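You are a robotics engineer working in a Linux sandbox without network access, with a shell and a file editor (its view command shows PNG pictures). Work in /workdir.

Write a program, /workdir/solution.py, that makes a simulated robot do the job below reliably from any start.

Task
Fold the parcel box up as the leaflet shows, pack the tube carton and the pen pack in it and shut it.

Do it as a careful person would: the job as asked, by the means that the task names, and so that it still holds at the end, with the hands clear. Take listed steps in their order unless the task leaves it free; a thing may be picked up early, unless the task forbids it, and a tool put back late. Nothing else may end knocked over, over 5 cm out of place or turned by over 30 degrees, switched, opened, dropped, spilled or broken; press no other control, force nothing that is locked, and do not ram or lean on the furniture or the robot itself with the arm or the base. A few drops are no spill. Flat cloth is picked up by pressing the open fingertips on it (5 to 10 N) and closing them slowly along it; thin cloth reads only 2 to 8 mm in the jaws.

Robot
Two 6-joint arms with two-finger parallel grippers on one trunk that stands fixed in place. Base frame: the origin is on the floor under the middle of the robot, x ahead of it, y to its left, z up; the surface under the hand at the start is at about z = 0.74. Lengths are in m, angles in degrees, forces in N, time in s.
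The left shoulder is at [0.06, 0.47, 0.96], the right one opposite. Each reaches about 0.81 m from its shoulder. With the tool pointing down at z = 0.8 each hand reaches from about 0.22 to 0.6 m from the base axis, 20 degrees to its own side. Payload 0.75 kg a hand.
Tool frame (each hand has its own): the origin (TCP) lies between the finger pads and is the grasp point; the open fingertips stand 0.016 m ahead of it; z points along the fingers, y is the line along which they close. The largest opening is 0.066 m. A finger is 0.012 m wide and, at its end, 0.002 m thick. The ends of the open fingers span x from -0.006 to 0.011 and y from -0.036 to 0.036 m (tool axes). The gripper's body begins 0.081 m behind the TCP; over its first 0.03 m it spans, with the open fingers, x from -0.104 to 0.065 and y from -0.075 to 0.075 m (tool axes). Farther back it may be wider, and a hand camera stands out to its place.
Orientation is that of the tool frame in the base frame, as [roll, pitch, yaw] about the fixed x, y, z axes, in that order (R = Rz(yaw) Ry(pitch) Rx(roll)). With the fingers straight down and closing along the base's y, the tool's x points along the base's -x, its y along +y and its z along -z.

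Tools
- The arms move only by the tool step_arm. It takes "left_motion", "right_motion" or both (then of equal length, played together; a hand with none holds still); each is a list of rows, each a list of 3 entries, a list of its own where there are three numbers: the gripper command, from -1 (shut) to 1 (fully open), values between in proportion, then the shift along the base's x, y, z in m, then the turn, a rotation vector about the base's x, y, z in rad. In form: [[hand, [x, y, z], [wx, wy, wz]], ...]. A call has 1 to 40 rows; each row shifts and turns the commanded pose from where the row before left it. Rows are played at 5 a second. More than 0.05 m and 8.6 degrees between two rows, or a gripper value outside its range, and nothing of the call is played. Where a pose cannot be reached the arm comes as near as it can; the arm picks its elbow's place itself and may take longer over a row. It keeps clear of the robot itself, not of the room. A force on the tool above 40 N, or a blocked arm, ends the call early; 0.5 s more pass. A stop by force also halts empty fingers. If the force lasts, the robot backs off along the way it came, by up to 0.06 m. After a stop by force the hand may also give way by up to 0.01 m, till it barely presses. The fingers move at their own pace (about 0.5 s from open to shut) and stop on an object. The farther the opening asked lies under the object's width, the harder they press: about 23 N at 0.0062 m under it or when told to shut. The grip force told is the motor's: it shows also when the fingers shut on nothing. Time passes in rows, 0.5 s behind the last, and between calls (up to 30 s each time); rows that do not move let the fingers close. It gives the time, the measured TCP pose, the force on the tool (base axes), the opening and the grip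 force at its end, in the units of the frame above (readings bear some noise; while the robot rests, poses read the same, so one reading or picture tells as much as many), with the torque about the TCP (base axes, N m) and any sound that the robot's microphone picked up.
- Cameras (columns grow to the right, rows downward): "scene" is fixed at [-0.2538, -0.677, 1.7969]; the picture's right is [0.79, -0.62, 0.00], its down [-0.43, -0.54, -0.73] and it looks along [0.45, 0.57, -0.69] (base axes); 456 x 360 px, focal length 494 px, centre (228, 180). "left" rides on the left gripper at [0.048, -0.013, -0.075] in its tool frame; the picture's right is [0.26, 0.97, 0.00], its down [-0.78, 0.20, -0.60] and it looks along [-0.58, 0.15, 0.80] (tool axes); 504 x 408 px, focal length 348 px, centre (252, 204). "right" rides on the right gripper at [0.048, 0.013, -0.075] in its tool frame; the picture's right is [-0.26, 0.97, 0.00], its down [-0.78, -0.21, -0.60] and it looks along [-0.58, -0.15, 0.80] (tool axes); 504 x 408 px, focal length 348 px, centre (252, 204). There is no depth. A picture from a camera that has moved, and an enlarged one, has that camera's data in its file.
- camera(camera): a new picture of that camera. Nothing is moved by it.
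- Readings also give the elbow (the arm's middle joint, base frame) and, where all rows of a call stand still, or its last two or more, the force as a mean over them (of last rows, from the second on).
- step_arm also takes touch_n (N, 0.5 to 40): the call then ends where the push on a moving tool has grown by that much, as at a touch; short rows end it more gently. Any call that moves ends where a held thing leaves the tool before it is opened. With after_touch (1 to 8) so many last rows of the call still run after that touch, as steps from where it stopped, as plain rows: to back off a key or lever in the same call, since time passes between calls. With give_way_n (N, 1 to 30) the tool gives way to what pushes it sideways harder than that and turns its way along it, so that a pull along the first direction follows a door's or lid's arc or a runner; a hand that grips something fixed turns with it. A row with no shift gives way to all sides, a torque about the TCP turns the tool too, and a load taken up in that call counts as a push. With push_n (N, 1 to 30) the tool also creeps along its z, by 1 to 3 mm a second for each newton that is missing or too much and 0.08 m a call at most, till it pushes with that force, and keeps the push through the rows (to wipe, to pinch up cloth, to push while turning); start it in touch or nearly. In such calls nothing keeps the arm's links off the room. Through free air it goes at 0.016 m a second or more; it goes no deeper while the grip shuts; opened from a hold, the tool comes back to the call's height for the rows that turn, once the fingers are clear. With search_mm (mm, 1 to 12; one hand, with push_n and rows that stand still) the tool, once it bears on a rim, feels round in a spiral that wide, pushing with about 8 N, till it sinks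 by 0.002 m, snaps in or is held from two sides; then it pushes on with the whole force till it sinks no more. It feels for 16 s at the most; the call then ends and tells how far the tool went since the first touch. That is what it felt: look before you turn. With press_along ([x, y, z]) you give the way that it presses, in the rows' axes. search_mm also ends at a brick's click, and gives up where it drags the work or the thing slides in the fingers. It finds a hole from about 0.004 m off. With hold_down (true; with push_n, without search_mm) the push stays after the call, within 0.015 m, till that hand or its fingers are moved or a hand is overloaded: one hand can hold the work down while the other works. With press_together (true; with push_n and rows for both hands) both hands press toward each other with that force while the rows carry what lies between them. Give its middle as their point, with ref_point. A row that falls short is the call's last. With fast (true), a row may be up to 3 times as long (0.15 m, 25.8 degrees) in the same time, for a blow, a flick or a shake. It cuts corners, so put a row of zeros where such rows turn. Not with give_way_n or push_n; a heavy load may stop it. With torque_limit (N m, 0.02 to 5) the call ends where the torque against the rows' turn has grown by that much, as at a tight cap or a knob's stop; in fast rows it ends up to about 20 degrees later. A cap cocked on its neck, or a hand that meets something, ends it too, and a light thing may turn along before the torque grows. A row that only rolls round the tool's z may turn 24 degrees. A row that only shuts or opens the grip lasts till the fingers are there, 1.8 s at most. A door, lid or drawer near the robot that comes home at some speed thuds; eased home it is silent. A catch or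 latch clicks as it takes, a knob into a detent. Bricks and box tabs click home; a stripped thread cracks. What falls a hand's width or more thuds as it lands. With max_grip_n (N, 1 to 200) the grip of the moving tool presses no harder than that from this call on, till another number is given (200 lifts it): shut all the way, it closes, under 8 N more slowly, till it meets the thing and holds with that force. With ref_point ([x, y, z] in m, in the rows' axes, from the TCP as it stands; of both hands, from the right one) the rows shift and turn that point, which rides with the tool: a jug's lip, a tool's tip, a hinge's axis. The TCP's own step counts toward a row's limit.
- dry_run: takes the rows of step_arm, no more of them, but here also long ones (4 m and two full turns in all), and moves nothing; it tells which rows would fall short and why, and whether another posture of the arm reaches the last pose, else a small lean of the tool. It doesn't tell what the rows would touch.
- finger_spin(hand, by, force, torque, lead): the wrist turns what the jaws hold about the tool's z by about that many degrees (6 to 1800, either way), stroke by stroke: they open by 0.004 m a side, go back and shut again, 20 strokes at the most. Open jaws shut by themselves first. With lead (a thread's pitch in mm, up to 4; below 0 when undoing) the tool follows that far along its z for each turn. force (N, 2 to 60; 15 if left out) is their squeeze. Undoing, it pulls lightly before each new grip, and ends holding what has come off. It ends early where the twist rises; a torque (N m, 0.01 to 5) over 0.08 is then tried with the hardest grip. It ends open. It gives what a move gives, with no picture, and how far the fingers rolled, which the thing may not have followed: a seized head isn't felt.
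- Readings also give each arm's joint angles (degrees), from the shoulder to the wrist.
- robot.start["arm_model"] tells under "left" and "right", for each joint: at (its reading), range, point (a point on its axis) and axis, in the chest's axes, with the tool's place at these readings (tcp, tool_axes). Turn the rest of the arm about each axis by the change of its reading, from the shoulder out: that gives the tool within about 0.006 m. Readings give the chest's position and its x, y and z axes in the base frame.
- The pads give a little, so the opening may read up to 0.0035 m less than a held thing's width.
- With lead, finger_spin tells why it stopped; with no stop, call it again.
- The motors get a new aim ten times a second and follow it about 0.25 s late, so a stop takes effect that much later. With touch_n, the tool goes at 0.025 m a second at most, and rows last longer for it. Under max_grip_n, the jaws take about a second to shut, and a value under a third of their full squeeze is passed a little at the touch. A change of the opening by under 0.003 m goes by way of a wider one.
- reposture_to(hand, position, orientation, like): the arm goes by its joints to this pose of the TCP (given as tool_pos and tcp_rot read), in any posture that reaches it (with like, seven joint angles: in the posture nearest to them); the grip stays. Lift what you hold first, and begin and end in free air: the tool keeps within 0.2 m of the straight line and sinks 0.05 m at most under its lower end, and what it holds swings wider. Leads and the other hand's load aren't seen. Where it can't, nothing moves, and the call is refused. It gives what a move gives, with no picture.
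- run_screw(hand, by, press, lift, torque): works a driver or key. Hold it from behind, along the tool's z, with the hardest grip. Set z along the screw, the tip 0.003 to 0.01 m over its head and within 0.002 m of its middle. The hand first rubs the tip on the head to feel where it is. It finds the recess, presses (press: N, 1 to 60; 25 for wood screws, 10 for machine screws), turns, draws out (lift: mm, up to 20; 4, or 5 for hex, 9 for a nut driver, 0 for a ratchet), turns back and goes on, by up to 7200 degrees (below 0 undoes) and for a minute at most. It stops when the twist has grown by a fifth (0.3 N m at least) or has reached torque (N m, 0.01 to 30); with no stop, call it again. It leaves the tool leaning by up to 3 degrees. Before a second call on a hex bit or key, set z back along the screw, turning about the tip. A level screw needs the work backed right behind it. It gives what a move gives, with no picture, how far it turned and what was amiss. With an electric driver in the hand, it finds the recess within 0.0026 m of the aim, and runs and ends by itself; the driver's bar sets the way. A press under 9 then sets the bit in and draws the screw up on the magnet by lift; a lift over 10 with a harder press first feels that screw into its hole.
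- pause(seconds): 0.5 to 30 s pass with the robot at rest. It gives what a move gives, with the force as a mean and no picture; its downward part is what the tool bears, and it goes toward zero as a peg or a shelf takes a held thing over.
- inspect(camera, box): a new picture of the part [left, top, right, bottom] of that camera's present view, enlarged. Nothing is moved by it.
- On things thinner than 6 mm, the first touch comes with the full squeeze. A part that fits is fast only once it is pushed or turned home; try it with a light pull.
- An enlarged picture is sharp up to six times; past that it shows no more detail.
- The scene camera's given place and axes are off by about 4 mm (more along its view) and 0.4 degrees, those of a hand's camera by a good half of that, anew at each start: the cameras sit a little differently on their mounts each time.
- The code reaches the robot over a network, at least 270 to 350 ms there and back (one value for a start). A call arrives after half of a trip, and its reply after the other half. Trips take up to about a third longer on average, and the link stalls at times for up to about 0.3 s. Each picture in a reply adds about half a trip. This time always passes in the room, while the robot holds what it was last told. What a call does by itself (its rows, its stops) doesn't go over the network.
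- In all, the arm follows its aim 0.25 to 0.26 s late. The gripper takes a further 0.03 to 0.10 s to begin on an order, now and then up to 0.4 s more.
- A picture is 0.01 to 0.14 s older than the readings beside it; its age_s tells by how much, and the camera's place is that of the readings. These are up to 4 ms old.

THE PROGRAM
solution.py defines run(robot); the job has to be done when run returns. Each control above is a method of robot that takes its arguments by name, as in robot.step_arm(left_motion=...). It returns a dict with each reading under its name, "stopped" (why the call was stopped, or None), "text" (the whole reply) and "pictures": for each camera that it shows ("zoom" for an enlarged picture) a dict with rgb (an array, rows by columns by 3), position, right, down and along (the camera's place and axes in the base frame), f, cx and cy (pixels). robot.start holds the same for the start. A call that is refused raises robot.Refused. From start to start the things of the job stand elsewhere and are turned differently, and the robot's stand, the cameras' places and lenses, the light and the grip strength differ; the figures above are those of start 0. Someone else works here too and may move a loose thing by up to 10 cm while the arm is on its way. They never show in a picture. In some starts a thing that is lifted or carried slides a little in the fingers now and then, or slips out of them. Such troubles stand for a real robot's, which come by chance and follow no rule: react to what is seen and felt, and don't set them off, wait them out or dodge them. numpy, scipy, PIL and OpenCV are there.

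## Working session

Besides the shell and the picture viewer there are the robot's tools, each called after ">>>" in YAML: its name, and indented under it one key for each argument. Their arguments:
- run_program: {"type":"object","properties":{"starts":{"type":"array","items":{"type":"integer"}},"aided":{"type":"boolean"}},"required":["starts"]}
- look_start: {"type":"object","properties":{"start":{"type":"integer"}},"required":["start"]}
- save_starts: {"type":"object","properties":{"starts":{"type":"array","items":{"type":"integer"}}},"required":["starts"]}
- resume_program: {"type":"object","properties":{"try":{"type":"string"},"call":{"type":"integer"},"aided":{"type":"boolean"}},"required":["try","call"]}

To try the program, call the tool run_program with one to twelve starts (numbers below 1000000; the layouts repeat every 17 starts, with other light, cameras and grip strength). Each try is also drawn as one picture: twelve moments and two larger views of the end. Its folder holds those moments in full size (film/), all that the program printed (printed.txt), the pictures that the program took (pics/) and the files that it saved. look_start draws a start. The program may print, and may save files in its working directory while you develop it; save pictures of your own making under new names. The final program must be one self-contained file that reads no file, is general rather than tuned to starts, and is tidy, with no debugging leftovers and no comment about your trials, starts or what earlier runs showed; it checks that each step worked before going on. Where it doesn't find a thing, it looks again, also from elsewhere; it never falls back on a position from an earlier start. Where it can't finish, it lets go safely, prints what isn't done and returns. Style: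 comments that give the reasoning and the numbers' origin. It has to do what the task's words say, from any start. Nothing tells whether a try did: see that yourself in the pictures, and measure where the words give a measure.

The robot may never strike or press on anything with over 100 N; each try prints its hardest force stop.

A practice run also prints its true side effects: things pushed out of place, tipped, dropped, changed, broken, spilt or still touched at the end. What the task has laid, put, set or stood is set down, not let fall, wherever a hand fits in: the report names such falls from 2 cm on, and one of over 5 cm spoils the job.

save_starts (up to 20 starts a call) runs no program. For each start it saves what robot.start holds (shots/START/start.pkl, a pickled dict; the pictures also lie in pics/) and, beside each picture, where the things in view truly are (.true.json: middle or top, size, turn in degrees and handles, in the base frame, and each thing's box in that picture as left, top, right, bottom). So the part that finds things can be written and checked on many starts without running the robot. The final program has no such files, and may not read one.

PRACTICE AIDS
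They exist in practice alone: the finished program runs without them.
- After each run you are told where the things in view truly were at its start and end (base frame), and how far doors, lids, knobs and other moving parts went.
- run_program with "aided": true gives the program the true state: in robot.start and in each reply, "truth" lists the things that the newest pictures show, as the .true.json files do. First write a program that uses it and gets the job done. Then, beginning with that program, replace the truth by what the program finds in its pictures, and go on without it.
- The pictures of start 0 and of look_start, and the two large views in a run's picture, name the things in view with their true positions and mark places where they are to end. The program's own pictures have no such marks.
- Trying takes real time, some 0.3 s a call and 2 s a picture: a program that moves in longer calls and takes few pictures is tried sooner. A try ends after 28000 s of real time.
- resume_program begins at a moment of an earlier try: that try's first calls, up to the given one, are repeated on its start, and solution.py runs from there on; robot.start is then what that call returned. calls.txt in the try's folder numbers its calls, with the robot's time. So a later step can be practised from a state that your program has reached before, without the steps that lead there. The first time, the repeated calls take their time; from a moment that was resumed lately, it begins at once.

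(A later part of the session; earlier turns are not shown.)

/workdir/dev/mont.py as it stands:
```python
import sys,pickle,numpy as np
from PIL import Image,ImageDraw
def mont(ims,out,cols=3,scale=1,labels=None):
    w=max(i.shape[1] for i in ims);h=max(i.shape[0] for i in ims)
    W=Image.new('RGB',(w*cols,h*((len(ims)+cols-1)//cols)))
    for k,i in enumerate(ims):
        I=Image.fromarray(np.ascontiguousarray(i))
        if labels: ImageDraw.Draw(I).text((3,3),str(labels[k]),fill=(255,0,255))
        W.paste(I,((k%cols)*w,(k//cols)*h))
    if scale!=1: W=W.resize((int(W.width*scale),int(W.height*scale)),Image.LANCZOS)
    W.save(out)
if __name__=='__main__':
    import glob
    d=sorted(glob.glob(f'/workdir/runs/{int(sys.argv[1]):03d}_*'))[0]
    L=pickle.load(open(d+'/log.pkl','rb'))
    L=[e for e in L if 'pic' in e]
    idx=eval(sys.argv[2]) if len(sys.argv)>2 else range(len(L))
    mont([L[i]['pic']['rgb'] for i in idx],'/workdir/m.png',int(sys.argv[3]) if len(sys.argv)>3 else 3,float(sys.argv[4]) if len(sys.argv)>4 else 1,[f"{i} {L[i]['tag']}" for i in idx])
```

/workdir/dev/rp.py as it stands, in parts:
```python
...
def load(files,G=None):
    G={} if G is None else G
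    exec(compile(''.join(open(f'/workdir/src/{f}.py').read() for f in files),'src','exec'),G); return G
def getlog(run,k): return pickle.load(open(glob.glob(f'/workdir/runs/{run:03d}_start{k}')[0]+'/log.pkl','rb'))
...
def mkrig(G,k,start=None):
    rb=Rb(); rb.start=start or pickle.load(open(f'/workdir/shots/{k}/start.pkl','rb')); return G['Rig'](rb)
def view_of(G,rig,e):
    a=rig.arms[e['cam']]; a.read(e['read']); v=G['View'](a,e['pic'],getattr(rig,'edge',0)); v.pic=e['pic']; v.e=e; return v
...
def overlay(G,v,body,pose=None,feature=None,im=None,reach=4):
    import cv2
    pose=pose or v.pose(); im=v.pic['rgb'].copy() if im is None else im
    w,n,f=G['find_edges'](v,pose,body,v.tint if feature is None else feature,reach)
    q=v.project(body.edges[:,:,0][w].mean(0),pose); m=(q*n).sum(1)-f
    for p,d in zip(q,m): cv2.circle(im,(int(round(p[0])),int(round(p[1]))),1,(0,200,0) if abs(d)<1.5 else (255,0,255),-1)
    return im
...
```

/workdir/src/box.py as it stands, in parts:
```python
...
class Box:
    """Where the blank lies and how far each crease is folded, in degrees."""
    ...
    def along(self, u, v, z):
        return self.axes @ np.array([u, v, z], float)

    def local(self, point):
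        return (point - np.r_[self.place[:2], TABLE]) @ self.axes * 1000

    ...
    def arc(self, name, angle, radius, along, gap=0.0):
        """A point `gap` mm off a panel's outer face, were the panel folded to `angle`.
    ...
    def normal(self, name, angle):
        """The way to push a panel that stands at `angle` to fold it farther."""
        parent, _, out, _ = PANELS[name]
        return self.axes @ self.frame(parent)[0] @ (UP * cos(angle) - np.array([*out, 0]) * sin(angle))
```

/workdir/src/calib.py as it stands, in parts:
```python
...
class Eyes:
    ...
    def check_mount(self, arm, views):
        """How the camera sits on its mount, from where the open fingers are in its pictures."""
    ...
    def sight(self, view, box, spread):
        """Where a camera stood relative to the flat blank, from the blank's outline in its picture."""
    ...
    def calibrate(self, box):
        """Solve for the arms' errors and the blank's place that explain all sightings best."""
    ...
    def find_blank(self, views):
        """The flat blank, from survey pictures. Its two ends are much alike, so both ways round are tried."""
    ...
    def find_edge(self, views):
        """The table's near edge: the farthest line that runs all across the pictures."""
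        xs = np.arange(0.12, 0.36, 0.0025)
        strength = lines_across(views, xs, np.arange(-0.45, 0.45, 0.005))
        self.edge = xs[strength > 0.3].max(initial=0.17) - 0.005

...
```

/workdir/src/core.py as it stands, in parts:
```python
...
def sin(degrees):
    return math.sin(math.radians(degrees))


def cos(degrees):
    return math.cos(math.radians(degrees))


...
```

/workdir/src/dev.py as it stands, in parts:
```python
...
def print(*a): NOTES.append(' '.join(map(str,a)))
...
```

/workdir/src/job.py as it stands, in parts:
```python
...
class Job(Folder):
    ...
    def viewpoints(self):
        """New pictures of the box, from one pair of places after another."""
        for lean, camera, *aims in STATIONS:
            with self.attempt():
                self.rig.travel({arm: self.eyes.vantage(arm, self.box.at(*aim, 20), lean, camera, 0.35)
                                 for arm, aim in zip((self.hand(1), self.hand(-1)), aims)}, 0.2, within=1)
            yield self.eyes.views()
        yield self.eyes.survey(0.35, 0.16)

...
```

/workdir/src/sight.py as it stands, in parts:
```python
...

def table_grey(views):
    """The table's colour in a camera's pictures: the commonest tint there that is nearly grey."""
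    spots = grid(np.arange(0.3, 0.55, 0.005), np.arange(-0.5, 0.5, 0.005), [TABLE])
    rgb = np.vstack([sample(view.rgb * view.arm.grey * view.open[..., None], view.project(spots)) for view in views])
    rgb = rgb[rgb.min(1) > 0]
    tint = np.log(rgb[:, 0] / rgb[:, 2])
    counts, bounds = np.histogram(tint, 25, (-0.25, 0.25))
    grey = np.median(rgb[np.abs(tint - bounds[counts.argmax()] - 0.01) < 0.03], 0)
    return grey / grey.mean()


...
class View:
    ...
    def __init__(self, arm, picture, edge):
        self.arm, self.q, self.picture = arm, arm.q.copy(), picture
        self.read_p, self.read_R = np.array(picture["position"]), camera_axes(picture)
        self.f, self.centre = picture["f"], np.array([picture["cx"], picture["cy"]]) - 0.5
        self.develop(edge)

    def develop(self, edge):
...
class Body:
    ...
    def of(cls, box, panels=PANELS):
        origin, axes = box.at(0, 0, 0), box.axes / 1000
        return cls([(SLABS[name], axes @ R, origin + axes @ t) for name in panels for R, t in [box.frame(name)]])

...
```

View /workdir/m.png

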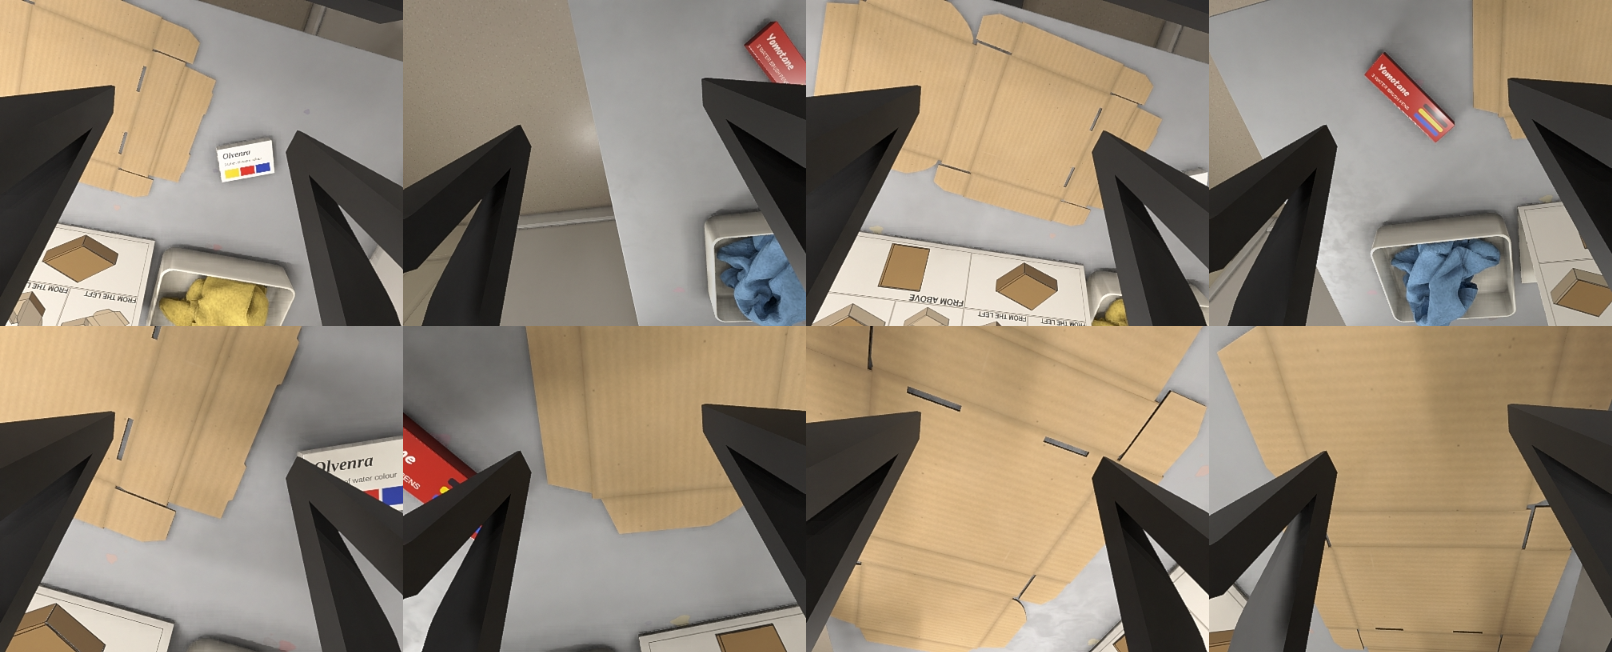

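```bash
cd /workdir/dev; cat > c5.py <<'E'
from rp import *
import cv2,json
G=load(['core','box','sight','calib']); L=getlog(65,3); rig=mkrig(G,3)
V=[view_of(G,rig,e) for e in [e for e in L if 'pic' in e][:4]]
for n,a in rig.arms.items(): print(n,G['table_grey']([v for v in V if v.arm is a]))
# top view of the table from the scene camera for all layouts
tiles=[]
for k in range(17):
    st=pickle.load(open(f'/workdir/shots/{k}/start.pkl','rb')); p=st['pictures']['scene']
    xs=np.arange(0.9,0.05,-0.004); ys=np.arange(0.95,-0.75,-0.004)
    P=np.stack(np.meshgrid(xs,ys,[0.74],indexing='ij'),-1)[:,:,0]; R=np.stack([p[a] for a in('right','down','along')],1)
    A=(P-p['position'])@R; px=(np.array([p['cx'],p['cy']])+p['f']*A[...,:2]/A[...,2:]).astype(np.float32)
    im=cv2.remap(p['rgb'],px,None,cv2.INTER_LINEAR)
    for y in(.43,-.43): cv2.line(im,(int((.95-y)/.004),0),(int((.95-y)/.004),300),(255,0,0),1)
    cv2.putText(im,str(k),(5,20),0,.7,(0,255,0),2); tiles.append(im)
tiles+= [0*tiles[0]]*3
cv2.imwrite('/workdir/m.png',np.vstack([np.hstack(tiles[j:j+4]) for j in range(0,20,4)])[...,::-1])
E
python3 c5.py
```

```text
left [1.01487827 0.99961482 0.98550691]
right [1.01064281 1.00224336 0.98711382]
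```

View /workdir/m.png

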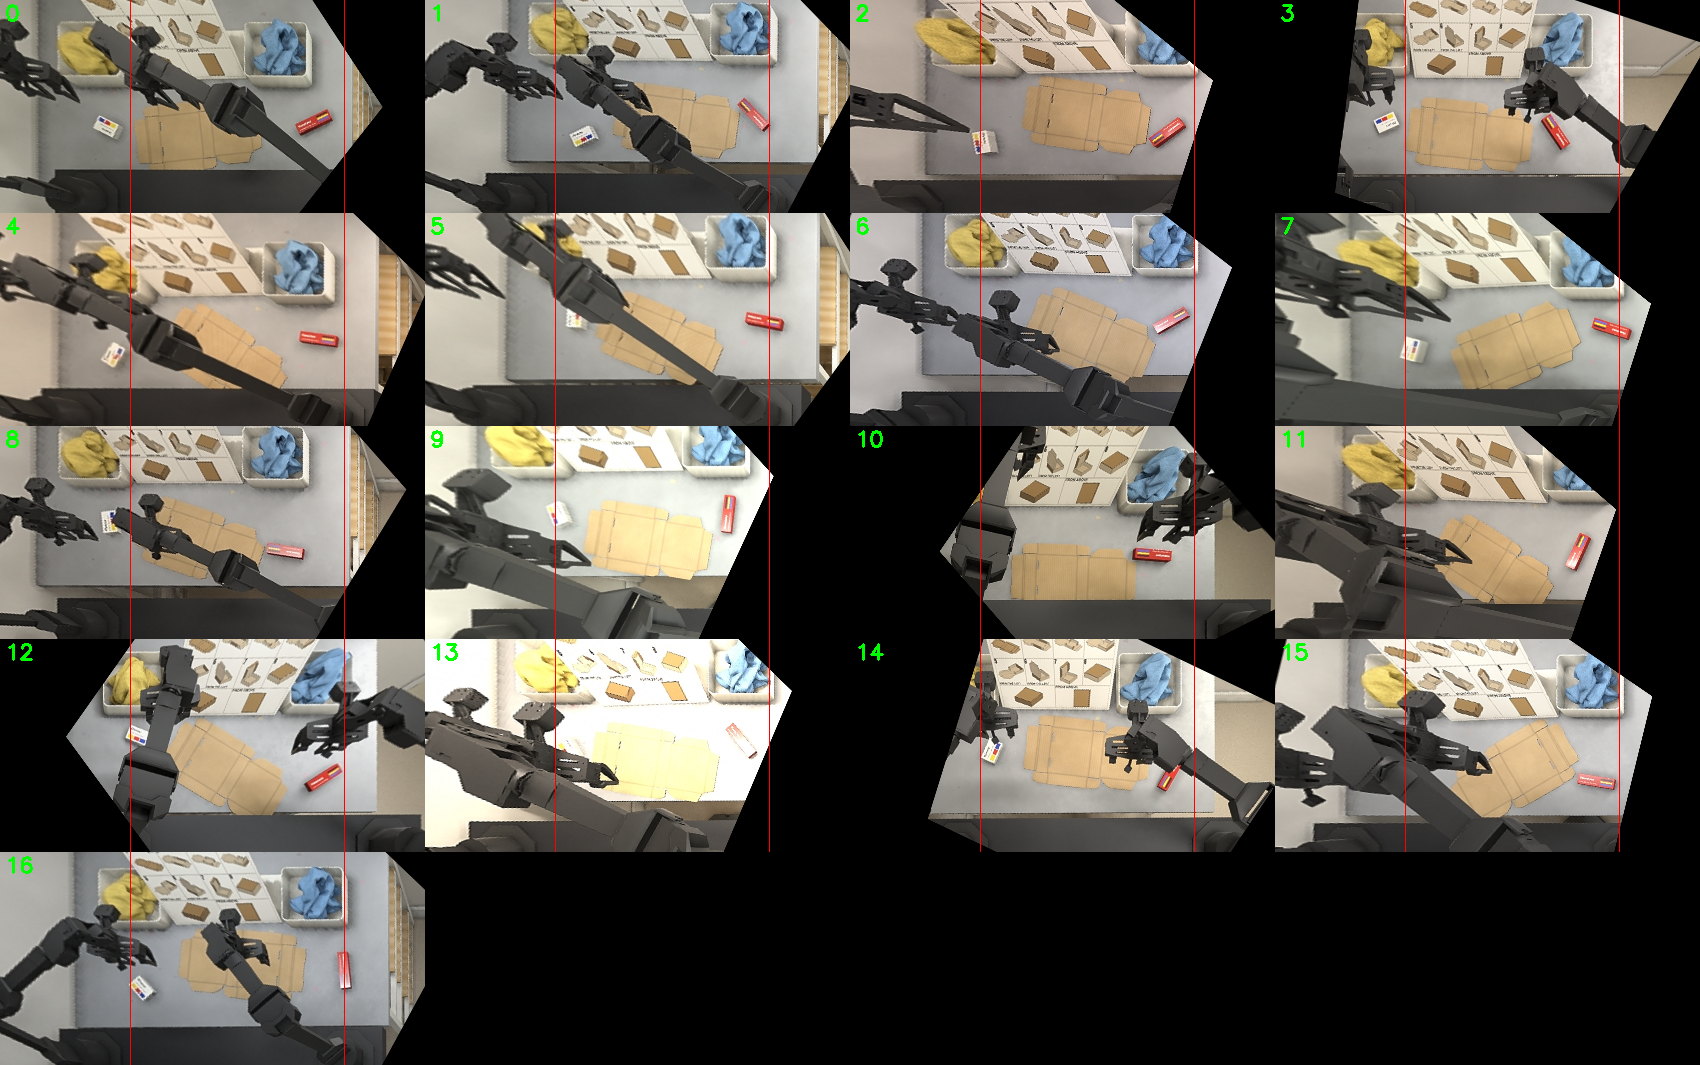

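```bash
cd /workdir/dev; cat > c6.py <<'E'
from rp import *
import cv2
np.set_printoptions(precision=1,suppress=True,linewidth=220)
G=load(['core','box','sight','calib','fold','job','dev']); k=int(sys.argv[1]); L=getlog(65,k); rig=mkrig(G,k); E=G['Eyes'](rig)
P=[e for e in L if 'pic' in e]; V=[view_of(G,rig,e) for e in P[:4]]
for n,a in rig.arms.items(): a.grey=G['table_grey']([v for v in V if v.arm is a])
for v in V: v.develop(0)
E.find_edge(V)
for v in V: v.develop(E.edge)
box=E.find_blank(V); print(E.edge,box.place*[1e3,1e3,57.3],[(f.view.e['n'],f.matched) for f in E.sightings])
for a in rig.arms.values(): E.check_mount(a,V); print(a.mount*[1e3,1e3,1e3,57.3,57.3,57.3])
E.calibrate(box); ims=[]
for e in P[2:18]:
    if e['cam']!='right': continue
    v=view_of(G,rig,e)
    for sp in (0.008,0.025),(0.02,0.06):
        f=E.sight(v,box,sp); print(e['n'],sp,f.matched,round(f.share,2),f.x*[1e3,1e3,1e3,57.3,57.3,57.3])
    ims.append(cv2.resize(overlay(G,v,G['Body'].of(box)),None,fx=.8,fy=.8))
cv2.imwrite('/workdir/m.png',np.vstack([np.hstack(ims[j:j+4]) for j in (0,4)])[...,::-1])
E
python3 c6.py 3
```

```text
0.165 [387.5 240.   85. ] [(2, 92), (5, 182)]
[-1.8 -1.7  0.6 -0.  -0.1  0.2]
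[-3.8  1.6 -0.7 -0.  -0.1  0.2]
6 (0.008, 0.025) 18 0.34 [ 0.2 -1.7 -0.2 -0.4 -0.1  0.2]
6 (0.02, 0.06) 42 0.98 [ 6.5 -3.   1.5 -0.7 -1.9  2.7]
9 (0.008, 0.025) 25 0.42 [ 0.1  0.6  0.1 -0.1  0.1  0.6]
9 (0.02, 0.06) 58 0.97 [ 3.1  2.9 -1.3 -1.3 -0.5  3.2]
13 (0.008, 0.025) 31 0.26 [ 2.1  3.5  3.3  0.7 -0.2  0.9]
13 (0.02, 0.06) 65 0.89 [ 5.2  2.2 -2.5 -0.6 -1.8  4.7]
16 (0.008, 0.025) 21 0.18 [ 2.8 -1.3  2.9 -0.4 -0.7  0.1]
16 (0.02, 0.06) 25 0.19 [ 5.5 -0.4  2.5 -0.4 -0.4 -0.1]
19 (0.008, 0.025) 22 0.09 [-2.5 -2.  -0.5  0.1  0.6  0.7]
19 (0.02, 0.06) 212 0.99 [-12.4  -1.6  -5.7  -3.5  -4.1   5.5]
23 (0.008, 0.025) 15 0.08 [-1.9  0.4  1.8  0.4  0.4  0.2]
23 (0.02, 0.06) 173 0.99 [-9.1  2.3 -4.1 -2.9 -4.4  4.2]
28 (0.008, 0.025) 14 0.19 [ 1.6 -2.6 -1.2 -0.3 -0.3 -0.1]
28 (0.02, 0.06) 56 0.78 [-0.2  3.  -9.7 -2.4 -1.2  5.3]
32 (0.008, 0.025) 2 0.02 [-0.1 -0.6 -0.4 -0.1  0.  -0. ]
32 (0.02, 0.06) 26 0.31 [-7.4  3.5 -4.7 -0.9  0.9  1.9]
```

View /workdir/m.png

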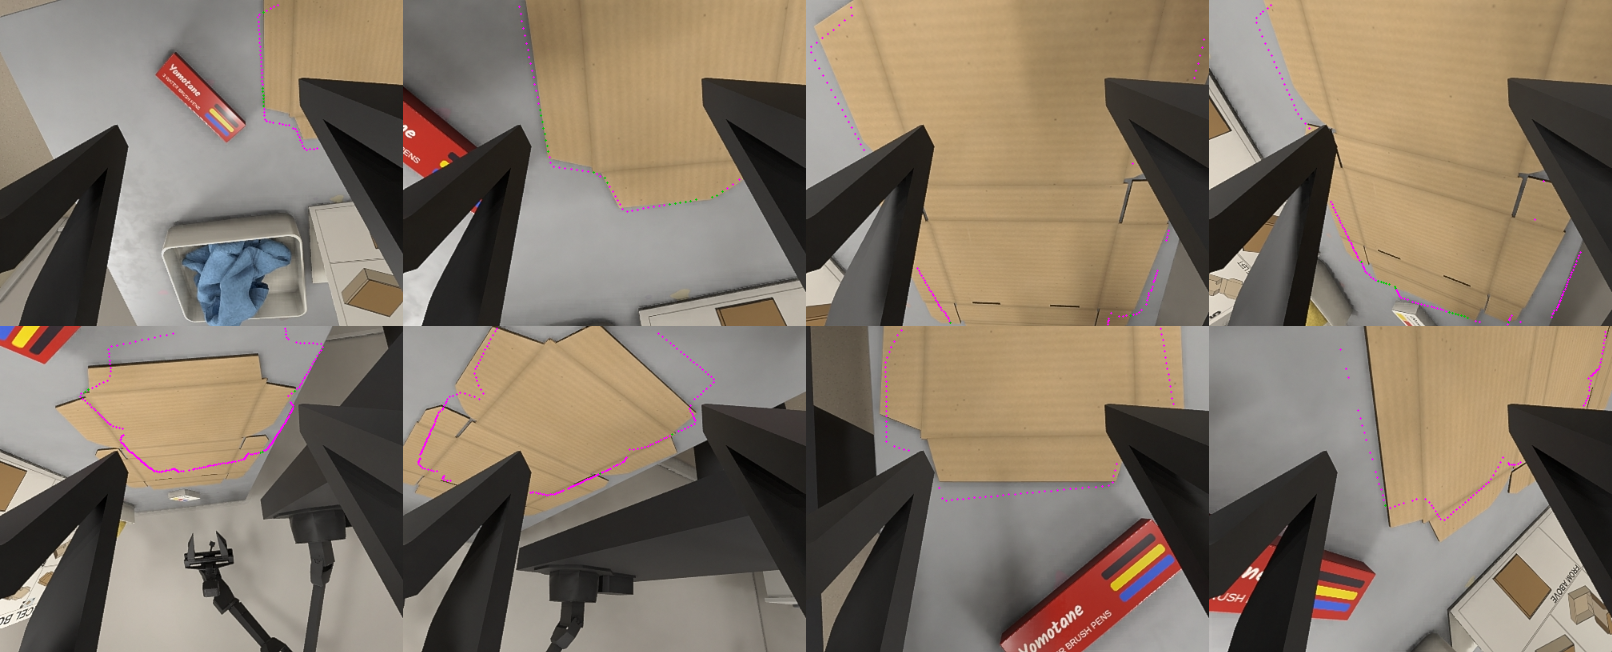

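```bash
cd /workdir/dev; python3 k1.py 65 15 336 343 BW,LID,NW 2;  python3 k1.py 65 15 363 373 BW,LID,NW 2; python3 k1.py 65 4 300 312 BW,LID,NW 2; cd ..; grep -c . runs/065_start*/notes.txt; grep -H -E "TROUBLE|STOPPED" runs/065_start*/notes.txt | grep -v start2/ | cut -c1-140; for s in 0 2 4 5 7 8 9 10 11 12 15; do echo "$s: $(grep -E '^==' runs/065_start$s/notes.txt | sed -E 's/^== [0-9]+ t=[0-9]+ ([a-z]+ [a-z]+ [a-z]+|packing).*/\1/' | uniq -c | awk '{printf "%s ",$1}') drags $(grep -c -E '^[0-9]+ on ' runs/065_start$s/notes.txt)"; done
```

```text
#### 15
336 BW7 LID1 NW0 @400,-160 [ -37.5 -194.6   24.2] L24 F[ 1.  -1.3  0.6] w0.0 g26 [-126.8 -269.9   38.4] L-55 F[-1.3 -1.4  1.2] w65.6 g0 
337 BW7 LID1 NW0 @400,-160 [ -37.1 -196.1   29. ] L24 F[-3.4  3.9  0.2] w0.0 g25 [-124.  -270.2   36. ] L-54 F[-1.7 -0.8  0.8] w65.6 g0 
338 BW7 LID1 NW0 @400,-160 [ -35.9 -198.5   32.2] L25 F[-0.9  1.  -0.9] w0.0 g26 [-123.7 -270.1   36. ] L-54 F[-0.6 -1.3  1.3] w65.6 g0 
339 BW7 LID1 NW0 @400,-160 [ -35.6 -198.6   32.3] L25 F[-1.2  1.2  1.5] w0.0 g26 [-124.5 -229.4   34.7] L-54 F[-1.4 -1.3  1.7] w65.6 g0 
340 BW6 LID0 NW16 @402,-160 [ -32.4 -205.1    3.7] L25 F[-4.7  8.6 27.9] w0.0 g26 [-123.3 -232.3   30.1] L-53 F[-0.3 -2.2 -3.9] w66.1 g1 
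341 BW6 LID0 NW48 @407,-162 [ -33.4 -204.3    3.5] L25 F[ 4.2 10.3 26. ] w0.0 g25 [-113.7 -237.3   37.7] L-53 F[-24.9 -20.3  15.5] w44.9 g0 
342 BW6 LID0 NW44 @410,-162 [ -34.3 -203.9    4. ] L25 F[ 1.4 -0.7  4.8] w0.0 g25 [-116.5 -237.5   37. ] L-53 F[-0.3 -0.4 -2.8] w45.6 g2 
343 BW6 LID0 NW28 @409,-163 [ -32.9 -204.9    4.4] L25 F[ 2.1 -1.   1.5] w0.0 g25 [-115.1 -238.9   36.4] L-53 F[-0.1  0.6  0.3] w58.2 g0 
#### 15
363 BW5 LID-0 NW22 @403,-159 [ -40.6 -195.9   17. ] L24 F[ 0.6 -0.3  1.5] w0.0 g26 [-127.7 -271.6   40.8] L-55 F[-1.9 -1.5  0.9] w66.1 g0 
364 BW5 LID-0 NW22 @403,-159 [ -35.  -198.3   23.3] L25 F[-2.8  3.1  1.1] w0.0 g26 [-124.1 -270.9   35. ] L-54 F[-1.5 -0.6  1.4] w66.1 g0 
365 BW5 LID-0 NW22 @403,-159 [ -35.2 -200.1   25.7] L25 F[-1.4  3.   0.6] w0.0 g26 [-123.9 -270.8   35. ] L-54 F[-2.5 -0.5  1. ] w66.1 g0 
366 BW5 LID-0 NW22 @403,-159 [ -34.9 -200.4   26. ] L25 F[-1.3  3.   0.5] w0.0 g26 [-123.4 -226.7   34.9] L-54 F[-0.7 -0.9  1.6] w66.1 g0 
367 BW5 LID0 NW28 @403,-159 [ -32.1 -202.6    3.4] L25 F[-5.3 10.5 30.2] w0.0 g26 [-118.4 -228.3   34. ] L-54 F[-1.4 -2.6  0.4] w66.1 g0 
368 BW5 LID0 NW109 @403,-159 [ -32.  -202.8    3.6] L25 F[-0.9 14.4 32.3] w0.0 g26 [ -80.4 -230.7   46.8] L-55 F[-5.8  0.5  1.6] w45.2 g0 
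369 BW5 LID0 NW111 @403,-159 [ -31.9 -202.9    3.6] L25 F[-0.8 15.7 32.7] w0.0 g26 [ -79.6 -231.    46.4] L-55 F[-6.5  0.6  2.3] w45.2 g0 
370 BW5 LID0 NW111 @403,-159 [ -31.9 -203.     3.6] L25 F[-1.1 16.2 33. ] w0.0 g26 [ -79.6 -231.3   46.2] L-55 F[-3.9  0.9  4.4] w44.6 g0 
371 BW5 LID0 NW110 @403,-159 [ -31.9 -203.     3.5] L25 F[-1.2 16.  34.1] w0.0 g26 [ -80.9 -232.4   44.9] L-54 F[-3.4 -0.6  5.9] w44.6 g0 
372 BW5 LID0 NW110 @403,-159 [ -31.9 -203.1    3.5] L25 F[-0.6 16.1 35.2] w0.0 g26 [ -81.1 -232.3   44.7] L-54 F[-1.3 -3.5  5.6] w45.0 g0 
373 BW5 LID0 NW107 @403,-159 [ -31.9 -203.1    3.5] L25 F[-1.7 16.5 33.6] w0.0 g26 [ -83.  -231.7   44.4] L-54 F[ 0.  -2.   4.9] w45.0 g0 
#### 4
300 BW7 LID3 NW0 @407,161 [ -39.8 -194.2   27.4] L24 F[0.2 0.2 1.8] w0.0 g24 [-127.5 -271.7   41.1] L-54 F[-1.5 -0.4  2. ] w65.9 g0 
301 BW7 LID3 NW0 @407,161 [ -34.2 -195.5   32.9] L25 F[-2.4  3.3  1.5] w0.0 g25 [-125.2 -270.7   35.7] L-54 F[-1.9 -0.4  2.5] w65.9 g0 
302 BW7 LID3 NW0 @407,161 [ -36.2 -197.8   33.7] L25 F[-2.   2.4  1.4] w0.0 g25 [-125.  -270.5   35.8] L-54 F[-2.1 -0.3  1.9] w65.9 g0 
303 BW7 LID3 NW0 @407,161 [ -36.1 -198.1   33.8] L25 F[-1.2  2.   1.8] w0.0 g24 [-124.1 -226.3   34.8] L-54 F[-1.4 -2.5  1.9] w65.9 g0 
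304 BW6 LID0 NW19 @414,159 [ -36.  -202.2    3.7] L25 F[-0.8  2.6 27.5] w0.0 g25 [-124.2 -229.    31.2] L-53 F[-0.8 -2.  -3.4] w66.0 g0 
305 BW6 LID0 NW115 @415,159 [ -36.7 -202.1    3.7] L25 F[ 0.6 11.6 31.3] w0.0 g24 [ -83.1 -233.2   43. ] L-54 F[-6.8 -1.9  2.5] w45.4 g0 
306 BW6 LID0 NW116 @415,159 [ -36.6 -202.2    3.7] L25 F[ 0.5 12.9 31.8] w0.0 g25 [ -82.6 -233.2   42.9] L-54 F[-7.9 -1.9  1.9] w45.5 g0 
307 BW6 LID0 NW116 @414,159 [ -35.6 -202.1    3.7] L25 F[ 0.4 11.9 31.3] w0.0 g24 [ -82.2 -233.4   42.7] L-54 F[-4.8 -3.4  4.1] w45.0 g0 
308 BW6 LID0 NW116 @414,159 [ -35.6 -202.1    3.7] L25 F[-0.  13.2 33. ] w0.0 g24 [ -82.2 -233.3   42.8] L-54 F[-2.  -3.   3.8] w44.8 g0 
309 BW6 LID0 NW109 @414,159 [ -35.6 -202.1    3.7] L25 F[ 1.2 13.1 31.4] w0.0 g25 [ -87.  -231.7   42.1] L-54 F[-1.  -3.4  4.2] w44.9 g0 
310 BW6 LID0 NW66 @414,159 [ -35.7 -202.3    3.7] L25 F[ 1.2 12.  31.2] w0.0 g25 [-130.6 -243.3    9. ] L-45 F[-1.1 -0.2  1.5] w0.0 g26 
311 BW6 LID0 NW118 @414,159 [ -35.6 -202.4    3.7] L25 F[ 1.6 11.5 32. ] w0.0 g25 [ -78.6 -246.4   26.4] L-45 F[-5.8 -2.2  1.4] w0.0 g26 
312 BW6 LID0 NW118 @414,159 [ -35.6 -202.4    3.7] L25 F[ 1.4 11.3 31.3] w0.0 g24 [ -78.3 -246.4   26.3] L-45 F[-4.5 -1.1  1.6] w0.0 g26 
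runs/065_start0/notes.txt:89
runs/065_start10/notes.txt:106
runs/065_start11/notes.txt:82
runs/065_start12/notes.txt:82
runs/065_start15/notes.txt:127
runs/065_start2/notes.txt:151
runs/065_start3/notes.txt:21
runs/065_start4/notes.txt:116
runs/065_start5/notes.txt:145
runs/065_start7/notes.txt:126
runs/065_start8/notes.txt:110
runs/065_start9/notes.txt:84
runs/065_start0/notes.txt:STOPPED 282 stopped in row 2 (left hand): the held thing left the tool; the commanded pose is now the 
runs/065_start0/notes.txt:STOPPED 323 stopped in row 15 (left hand): the force on the tool passed its limit at 40 N (the reading
runs/065_start0/notes.txt:323 TROUBLE stopped in row 15 (left hand): the force on the tool passed its limit at 40 N (the readings are from a
runs/065_start11/notes.txt:336 TROUBLE the left hand met something on its way FW=12 WT=88 IW=88 FS=72 FFE=86 FBE=83 NS=72 NFE=86 NBE=82 @0.3
runs/065_start12/notes.txt:STOPPED 314 stopped in row 4 (left hand): the force on the tool passed its limit at 42 N (the readings
runs/065_start12/notes.txt:314 TROUBLE stopped in row 4 (left hand): the force on the tool passed its limit at 42 N (the readings are from a
runs/065_start15/notes.txt:STOPPED 342 stopped in row 3 (left hand): the force on the tool passed its limit at 40 N (the readings
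runs/065_start15/notes.txt:342 TROUBLE stopped in row 3 (left hand): the force on the tool passed its limit at 40 N (the readings are from a
runs/065_start4/notes.txt:STOPPED 248 stopped in row 2 (left hand): the held thing left the tool; the commanded pose is now the 
runs/065_start5/notes.txt:STOPPED 307 stopped in row 8 (left hand): the held thing left the tool; the commanded pose is now the 
runs/065_start7/notes.txt:STOPPED 310 stopped in row 2 (left hand): the held thing left the tool; the commanded pose is now the 
runs/065_start7/notes.txt:STOPPED 476 stopped in row 12 (right hand): the held thing left the tool; the commanded pose is now th
runs/065_start7/notes.txt:STOPPED 513 stopped in row 38 (right hand): the held thing left the tool; the commanded pose is now th
0: 1 6 2 8 16  drags 6
2: 1 4 3 3 2 9 3 12  drags 6
4: 1 4 2 3 2 10 4  drags 5
5: 1 3 3 3 8 9 5 1  drags 7
7: 1 4 2 3 2 9 4  drags 5
8: 1 3 3 3 2 10 2 2  drags 5
9: 1 3 3 4 10  drags 7
10: 1 2 2 3 2 9 3 1  drags 3
11: 1 4 2 3 11  drags 7
12: 1 4 2 3 7  drags 6
15: 1 4 3 3 2 11 4  drags 6
```

```bash
cd /workdir/dev; cat > k3.py <<'E'
from rp import *
G=load(['core','box']); Box=G['Box']; sin,cos=G['sin'],G['cos']
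np.set_printoptions(precision=1,suppress=True,linewidth=220)
box=Box(.36,.03,np.pi/2)
def claw(front,roll,lean,r):
    box.angle["front"], box.angle["top"] = front, min(roll - 5, 95); inner=roll-box.angle['top']
    point=box.arc('inner',inner,r,0); across=box.along(0,cos(lean),-sin(lean)); n=box.normal('front',front)
    w=((box.arc('front',front,0,0)-point)@n)/(across@n); o=box.local(point+w*across)
    print((front,roll,lean,r),'abs',front+roll,'inner',box.local(point)[1:],'outer',o[1:],f"w {w*1e3:.1f} rad {np.hypot(o[1]-81.3,o[2]-1.3):.1f} mid",(o+box.local(point))[1:]/2)
for w in ((47, 100, 56), (56, 88, 56), (66, 76, 56), (78, 70, 51), (79, 85, 37), (80, 100, 22), (87, 98, 17), (88, 112, 8),(89, 125, 2), (90, 140, -3), (90, 155, -6), (90, 168, -6), (90, 180, -6)): claw(*w,31)
print()
for w in ((47, 100, 56,28), (58, 86, 56,28), (69, 75, 56,27), (80, 69, 51,27), (80, 85, 37,28), (81, 100, 22,30), (87, 98, 17,30), (88, 112, 8,31),(89, 125, 4,33), (90, 140, 2,36), (90, 152, 2,38), (90, 160, 2,38), (90, 180, 2,36)): claw(*w)
E
python3 k3.py
```

```text
(47, 100, 56, 31) abs 147 inner [81.6 56.5] outer [103.9  23.6] w 39.7 rad 31.7 mid [92.7 40.1]
(56, 88, 56, 31) abs 144 inner [77.3 62.5] outer [100.7  27.8] w 41.9 rad 32.8 mid [89.  45.1]
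(66, 76, 56, 31) abs 142 inner [71.2 67.4] outer [95.9 30.8] w 44.1 rad 32.9 mid [83.5 49.1]
(78, 70, 51, 31) abs 148 inner [59.8 67.2] outer [89.  31.1] w 46.4 rad 30.8 mid [74.4 49.1]
(79, 85, 37, 31) abs 164 inner [54.2 58. ] outer [88.6 32.1] w 43.0 rad 31.6 mid [71.4 45. ]
(80, 100, 22, 31) abs 180 inner [51.5 47.8] outer [88.2 33. ] w 39.6 rad 32.4 mid [69.8 40.4]
(87, 98, 17, 31) abs 185 inner [46.  45.1] outer [84.3 33.4] w 40.1 rad 32.3 mid [65.1 39.3]
(88, 112, 8, 31) abs 200 inner [46.6 36.8] outer [83.7 31.6] w 37.4 rad 30.4 mid [65.1 34.2]
(89, 125, 2, 31) abs 214 inner [49.  29.9] outer [83.1 28.7] w 34.1 rad 27.4 mid [66.  29.3]
(90, 140, -3, 31) abs 230 inner [53.7 23.1] outer [82.6 24.6] w 28.9 rad 23.4 mid [68.2 23.9]
(90, 155, -6, 31) abs 245 inner [60.3 18.5] outer [82.6 20.8] w 22.4 rad 19.6 mid [71.5 19.6]
(90, 168, -6, 31) abs 258 inner [66.9 16. ] outer [82.6 17.6] w 15.8 rad 16.4 mid [74.8 16.8]
(90, 180, -6, 31) abs 270 inner [73.3 15. ] outer [82.6 16. ] w 9.3 rad 14.7 mid [78.  15.5]

(47, 100, 56, 28) abs 147 inner [84.1 54.9] outer [104.7  24.5] w 36.7 rad 32.9 mid [94.4 39.7]
(58, 86, 56, 28) abs 144 inner [78.4 61.6] outer [100.2  29.2] w 39.1 rad 33.7 mid [89.3 45.4]
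(69, 75, 56, 27) abs 144 inner [71.4 64.9] outer [94.2 31.2] w 40.7 rad 32.5 mid [82.8 48. ]
(80, 69, 51, 27) abs 149 inner [61.3 64.9] outer [88.  31.9] w 42.5 rad 31.3 mid [74.6 48.4]
(80, 85, 37, 28) abs 165 inner [56.2 56.7] outer [88.1 32.6] w 40.0 rad 32.0 mid [72.2 44.7]
(81, 100, 22, 30) abs 181 inner [51.7 47.3] outer [87.6 32.8] w 38.7 rad 32.1 mid [69.6 40. ]
(87, 98, 17, 30) abs 185 inner [47.  45.2] outer [84.3 33.8] w 39.0 rad 32.6 mid [65.6 39.5]
(88, 112, 8, 31) abs 200 inner [46.6 36.8] outer [83.7 31.6] w 37.4 rad 30.4 mid [65.1 34.2]
(89, 125, 4, 33) abs 214 inner [47.3 28.8] outer [83.  26.3] w 35.8 rad 25.0 mid [65.2 27.5]
(90, 140, 2, 36) abs 230 inner [50.5 19.3] outer [82.6 18.2] w 32.1 rad 16.9 mid [66.5 18.7]
(90, 152, 2, 38) abs 242 inner [55.6 13.1] outer [82.6 12.1] w 27.0 rad 10.9 mid [69.1 12.6]
(90, 160, 2, 38) abs 250 inner [60.4 10.8] outer [82.6 10. ] w 22.2 rad 8.8 mid [71.5 10.4]
(90, 180, 2, 36) abs 270 inner [73.3 10. ] outer [82.6  9.7] w 9.3 rad 8.5 mid [78.   9.9]
```

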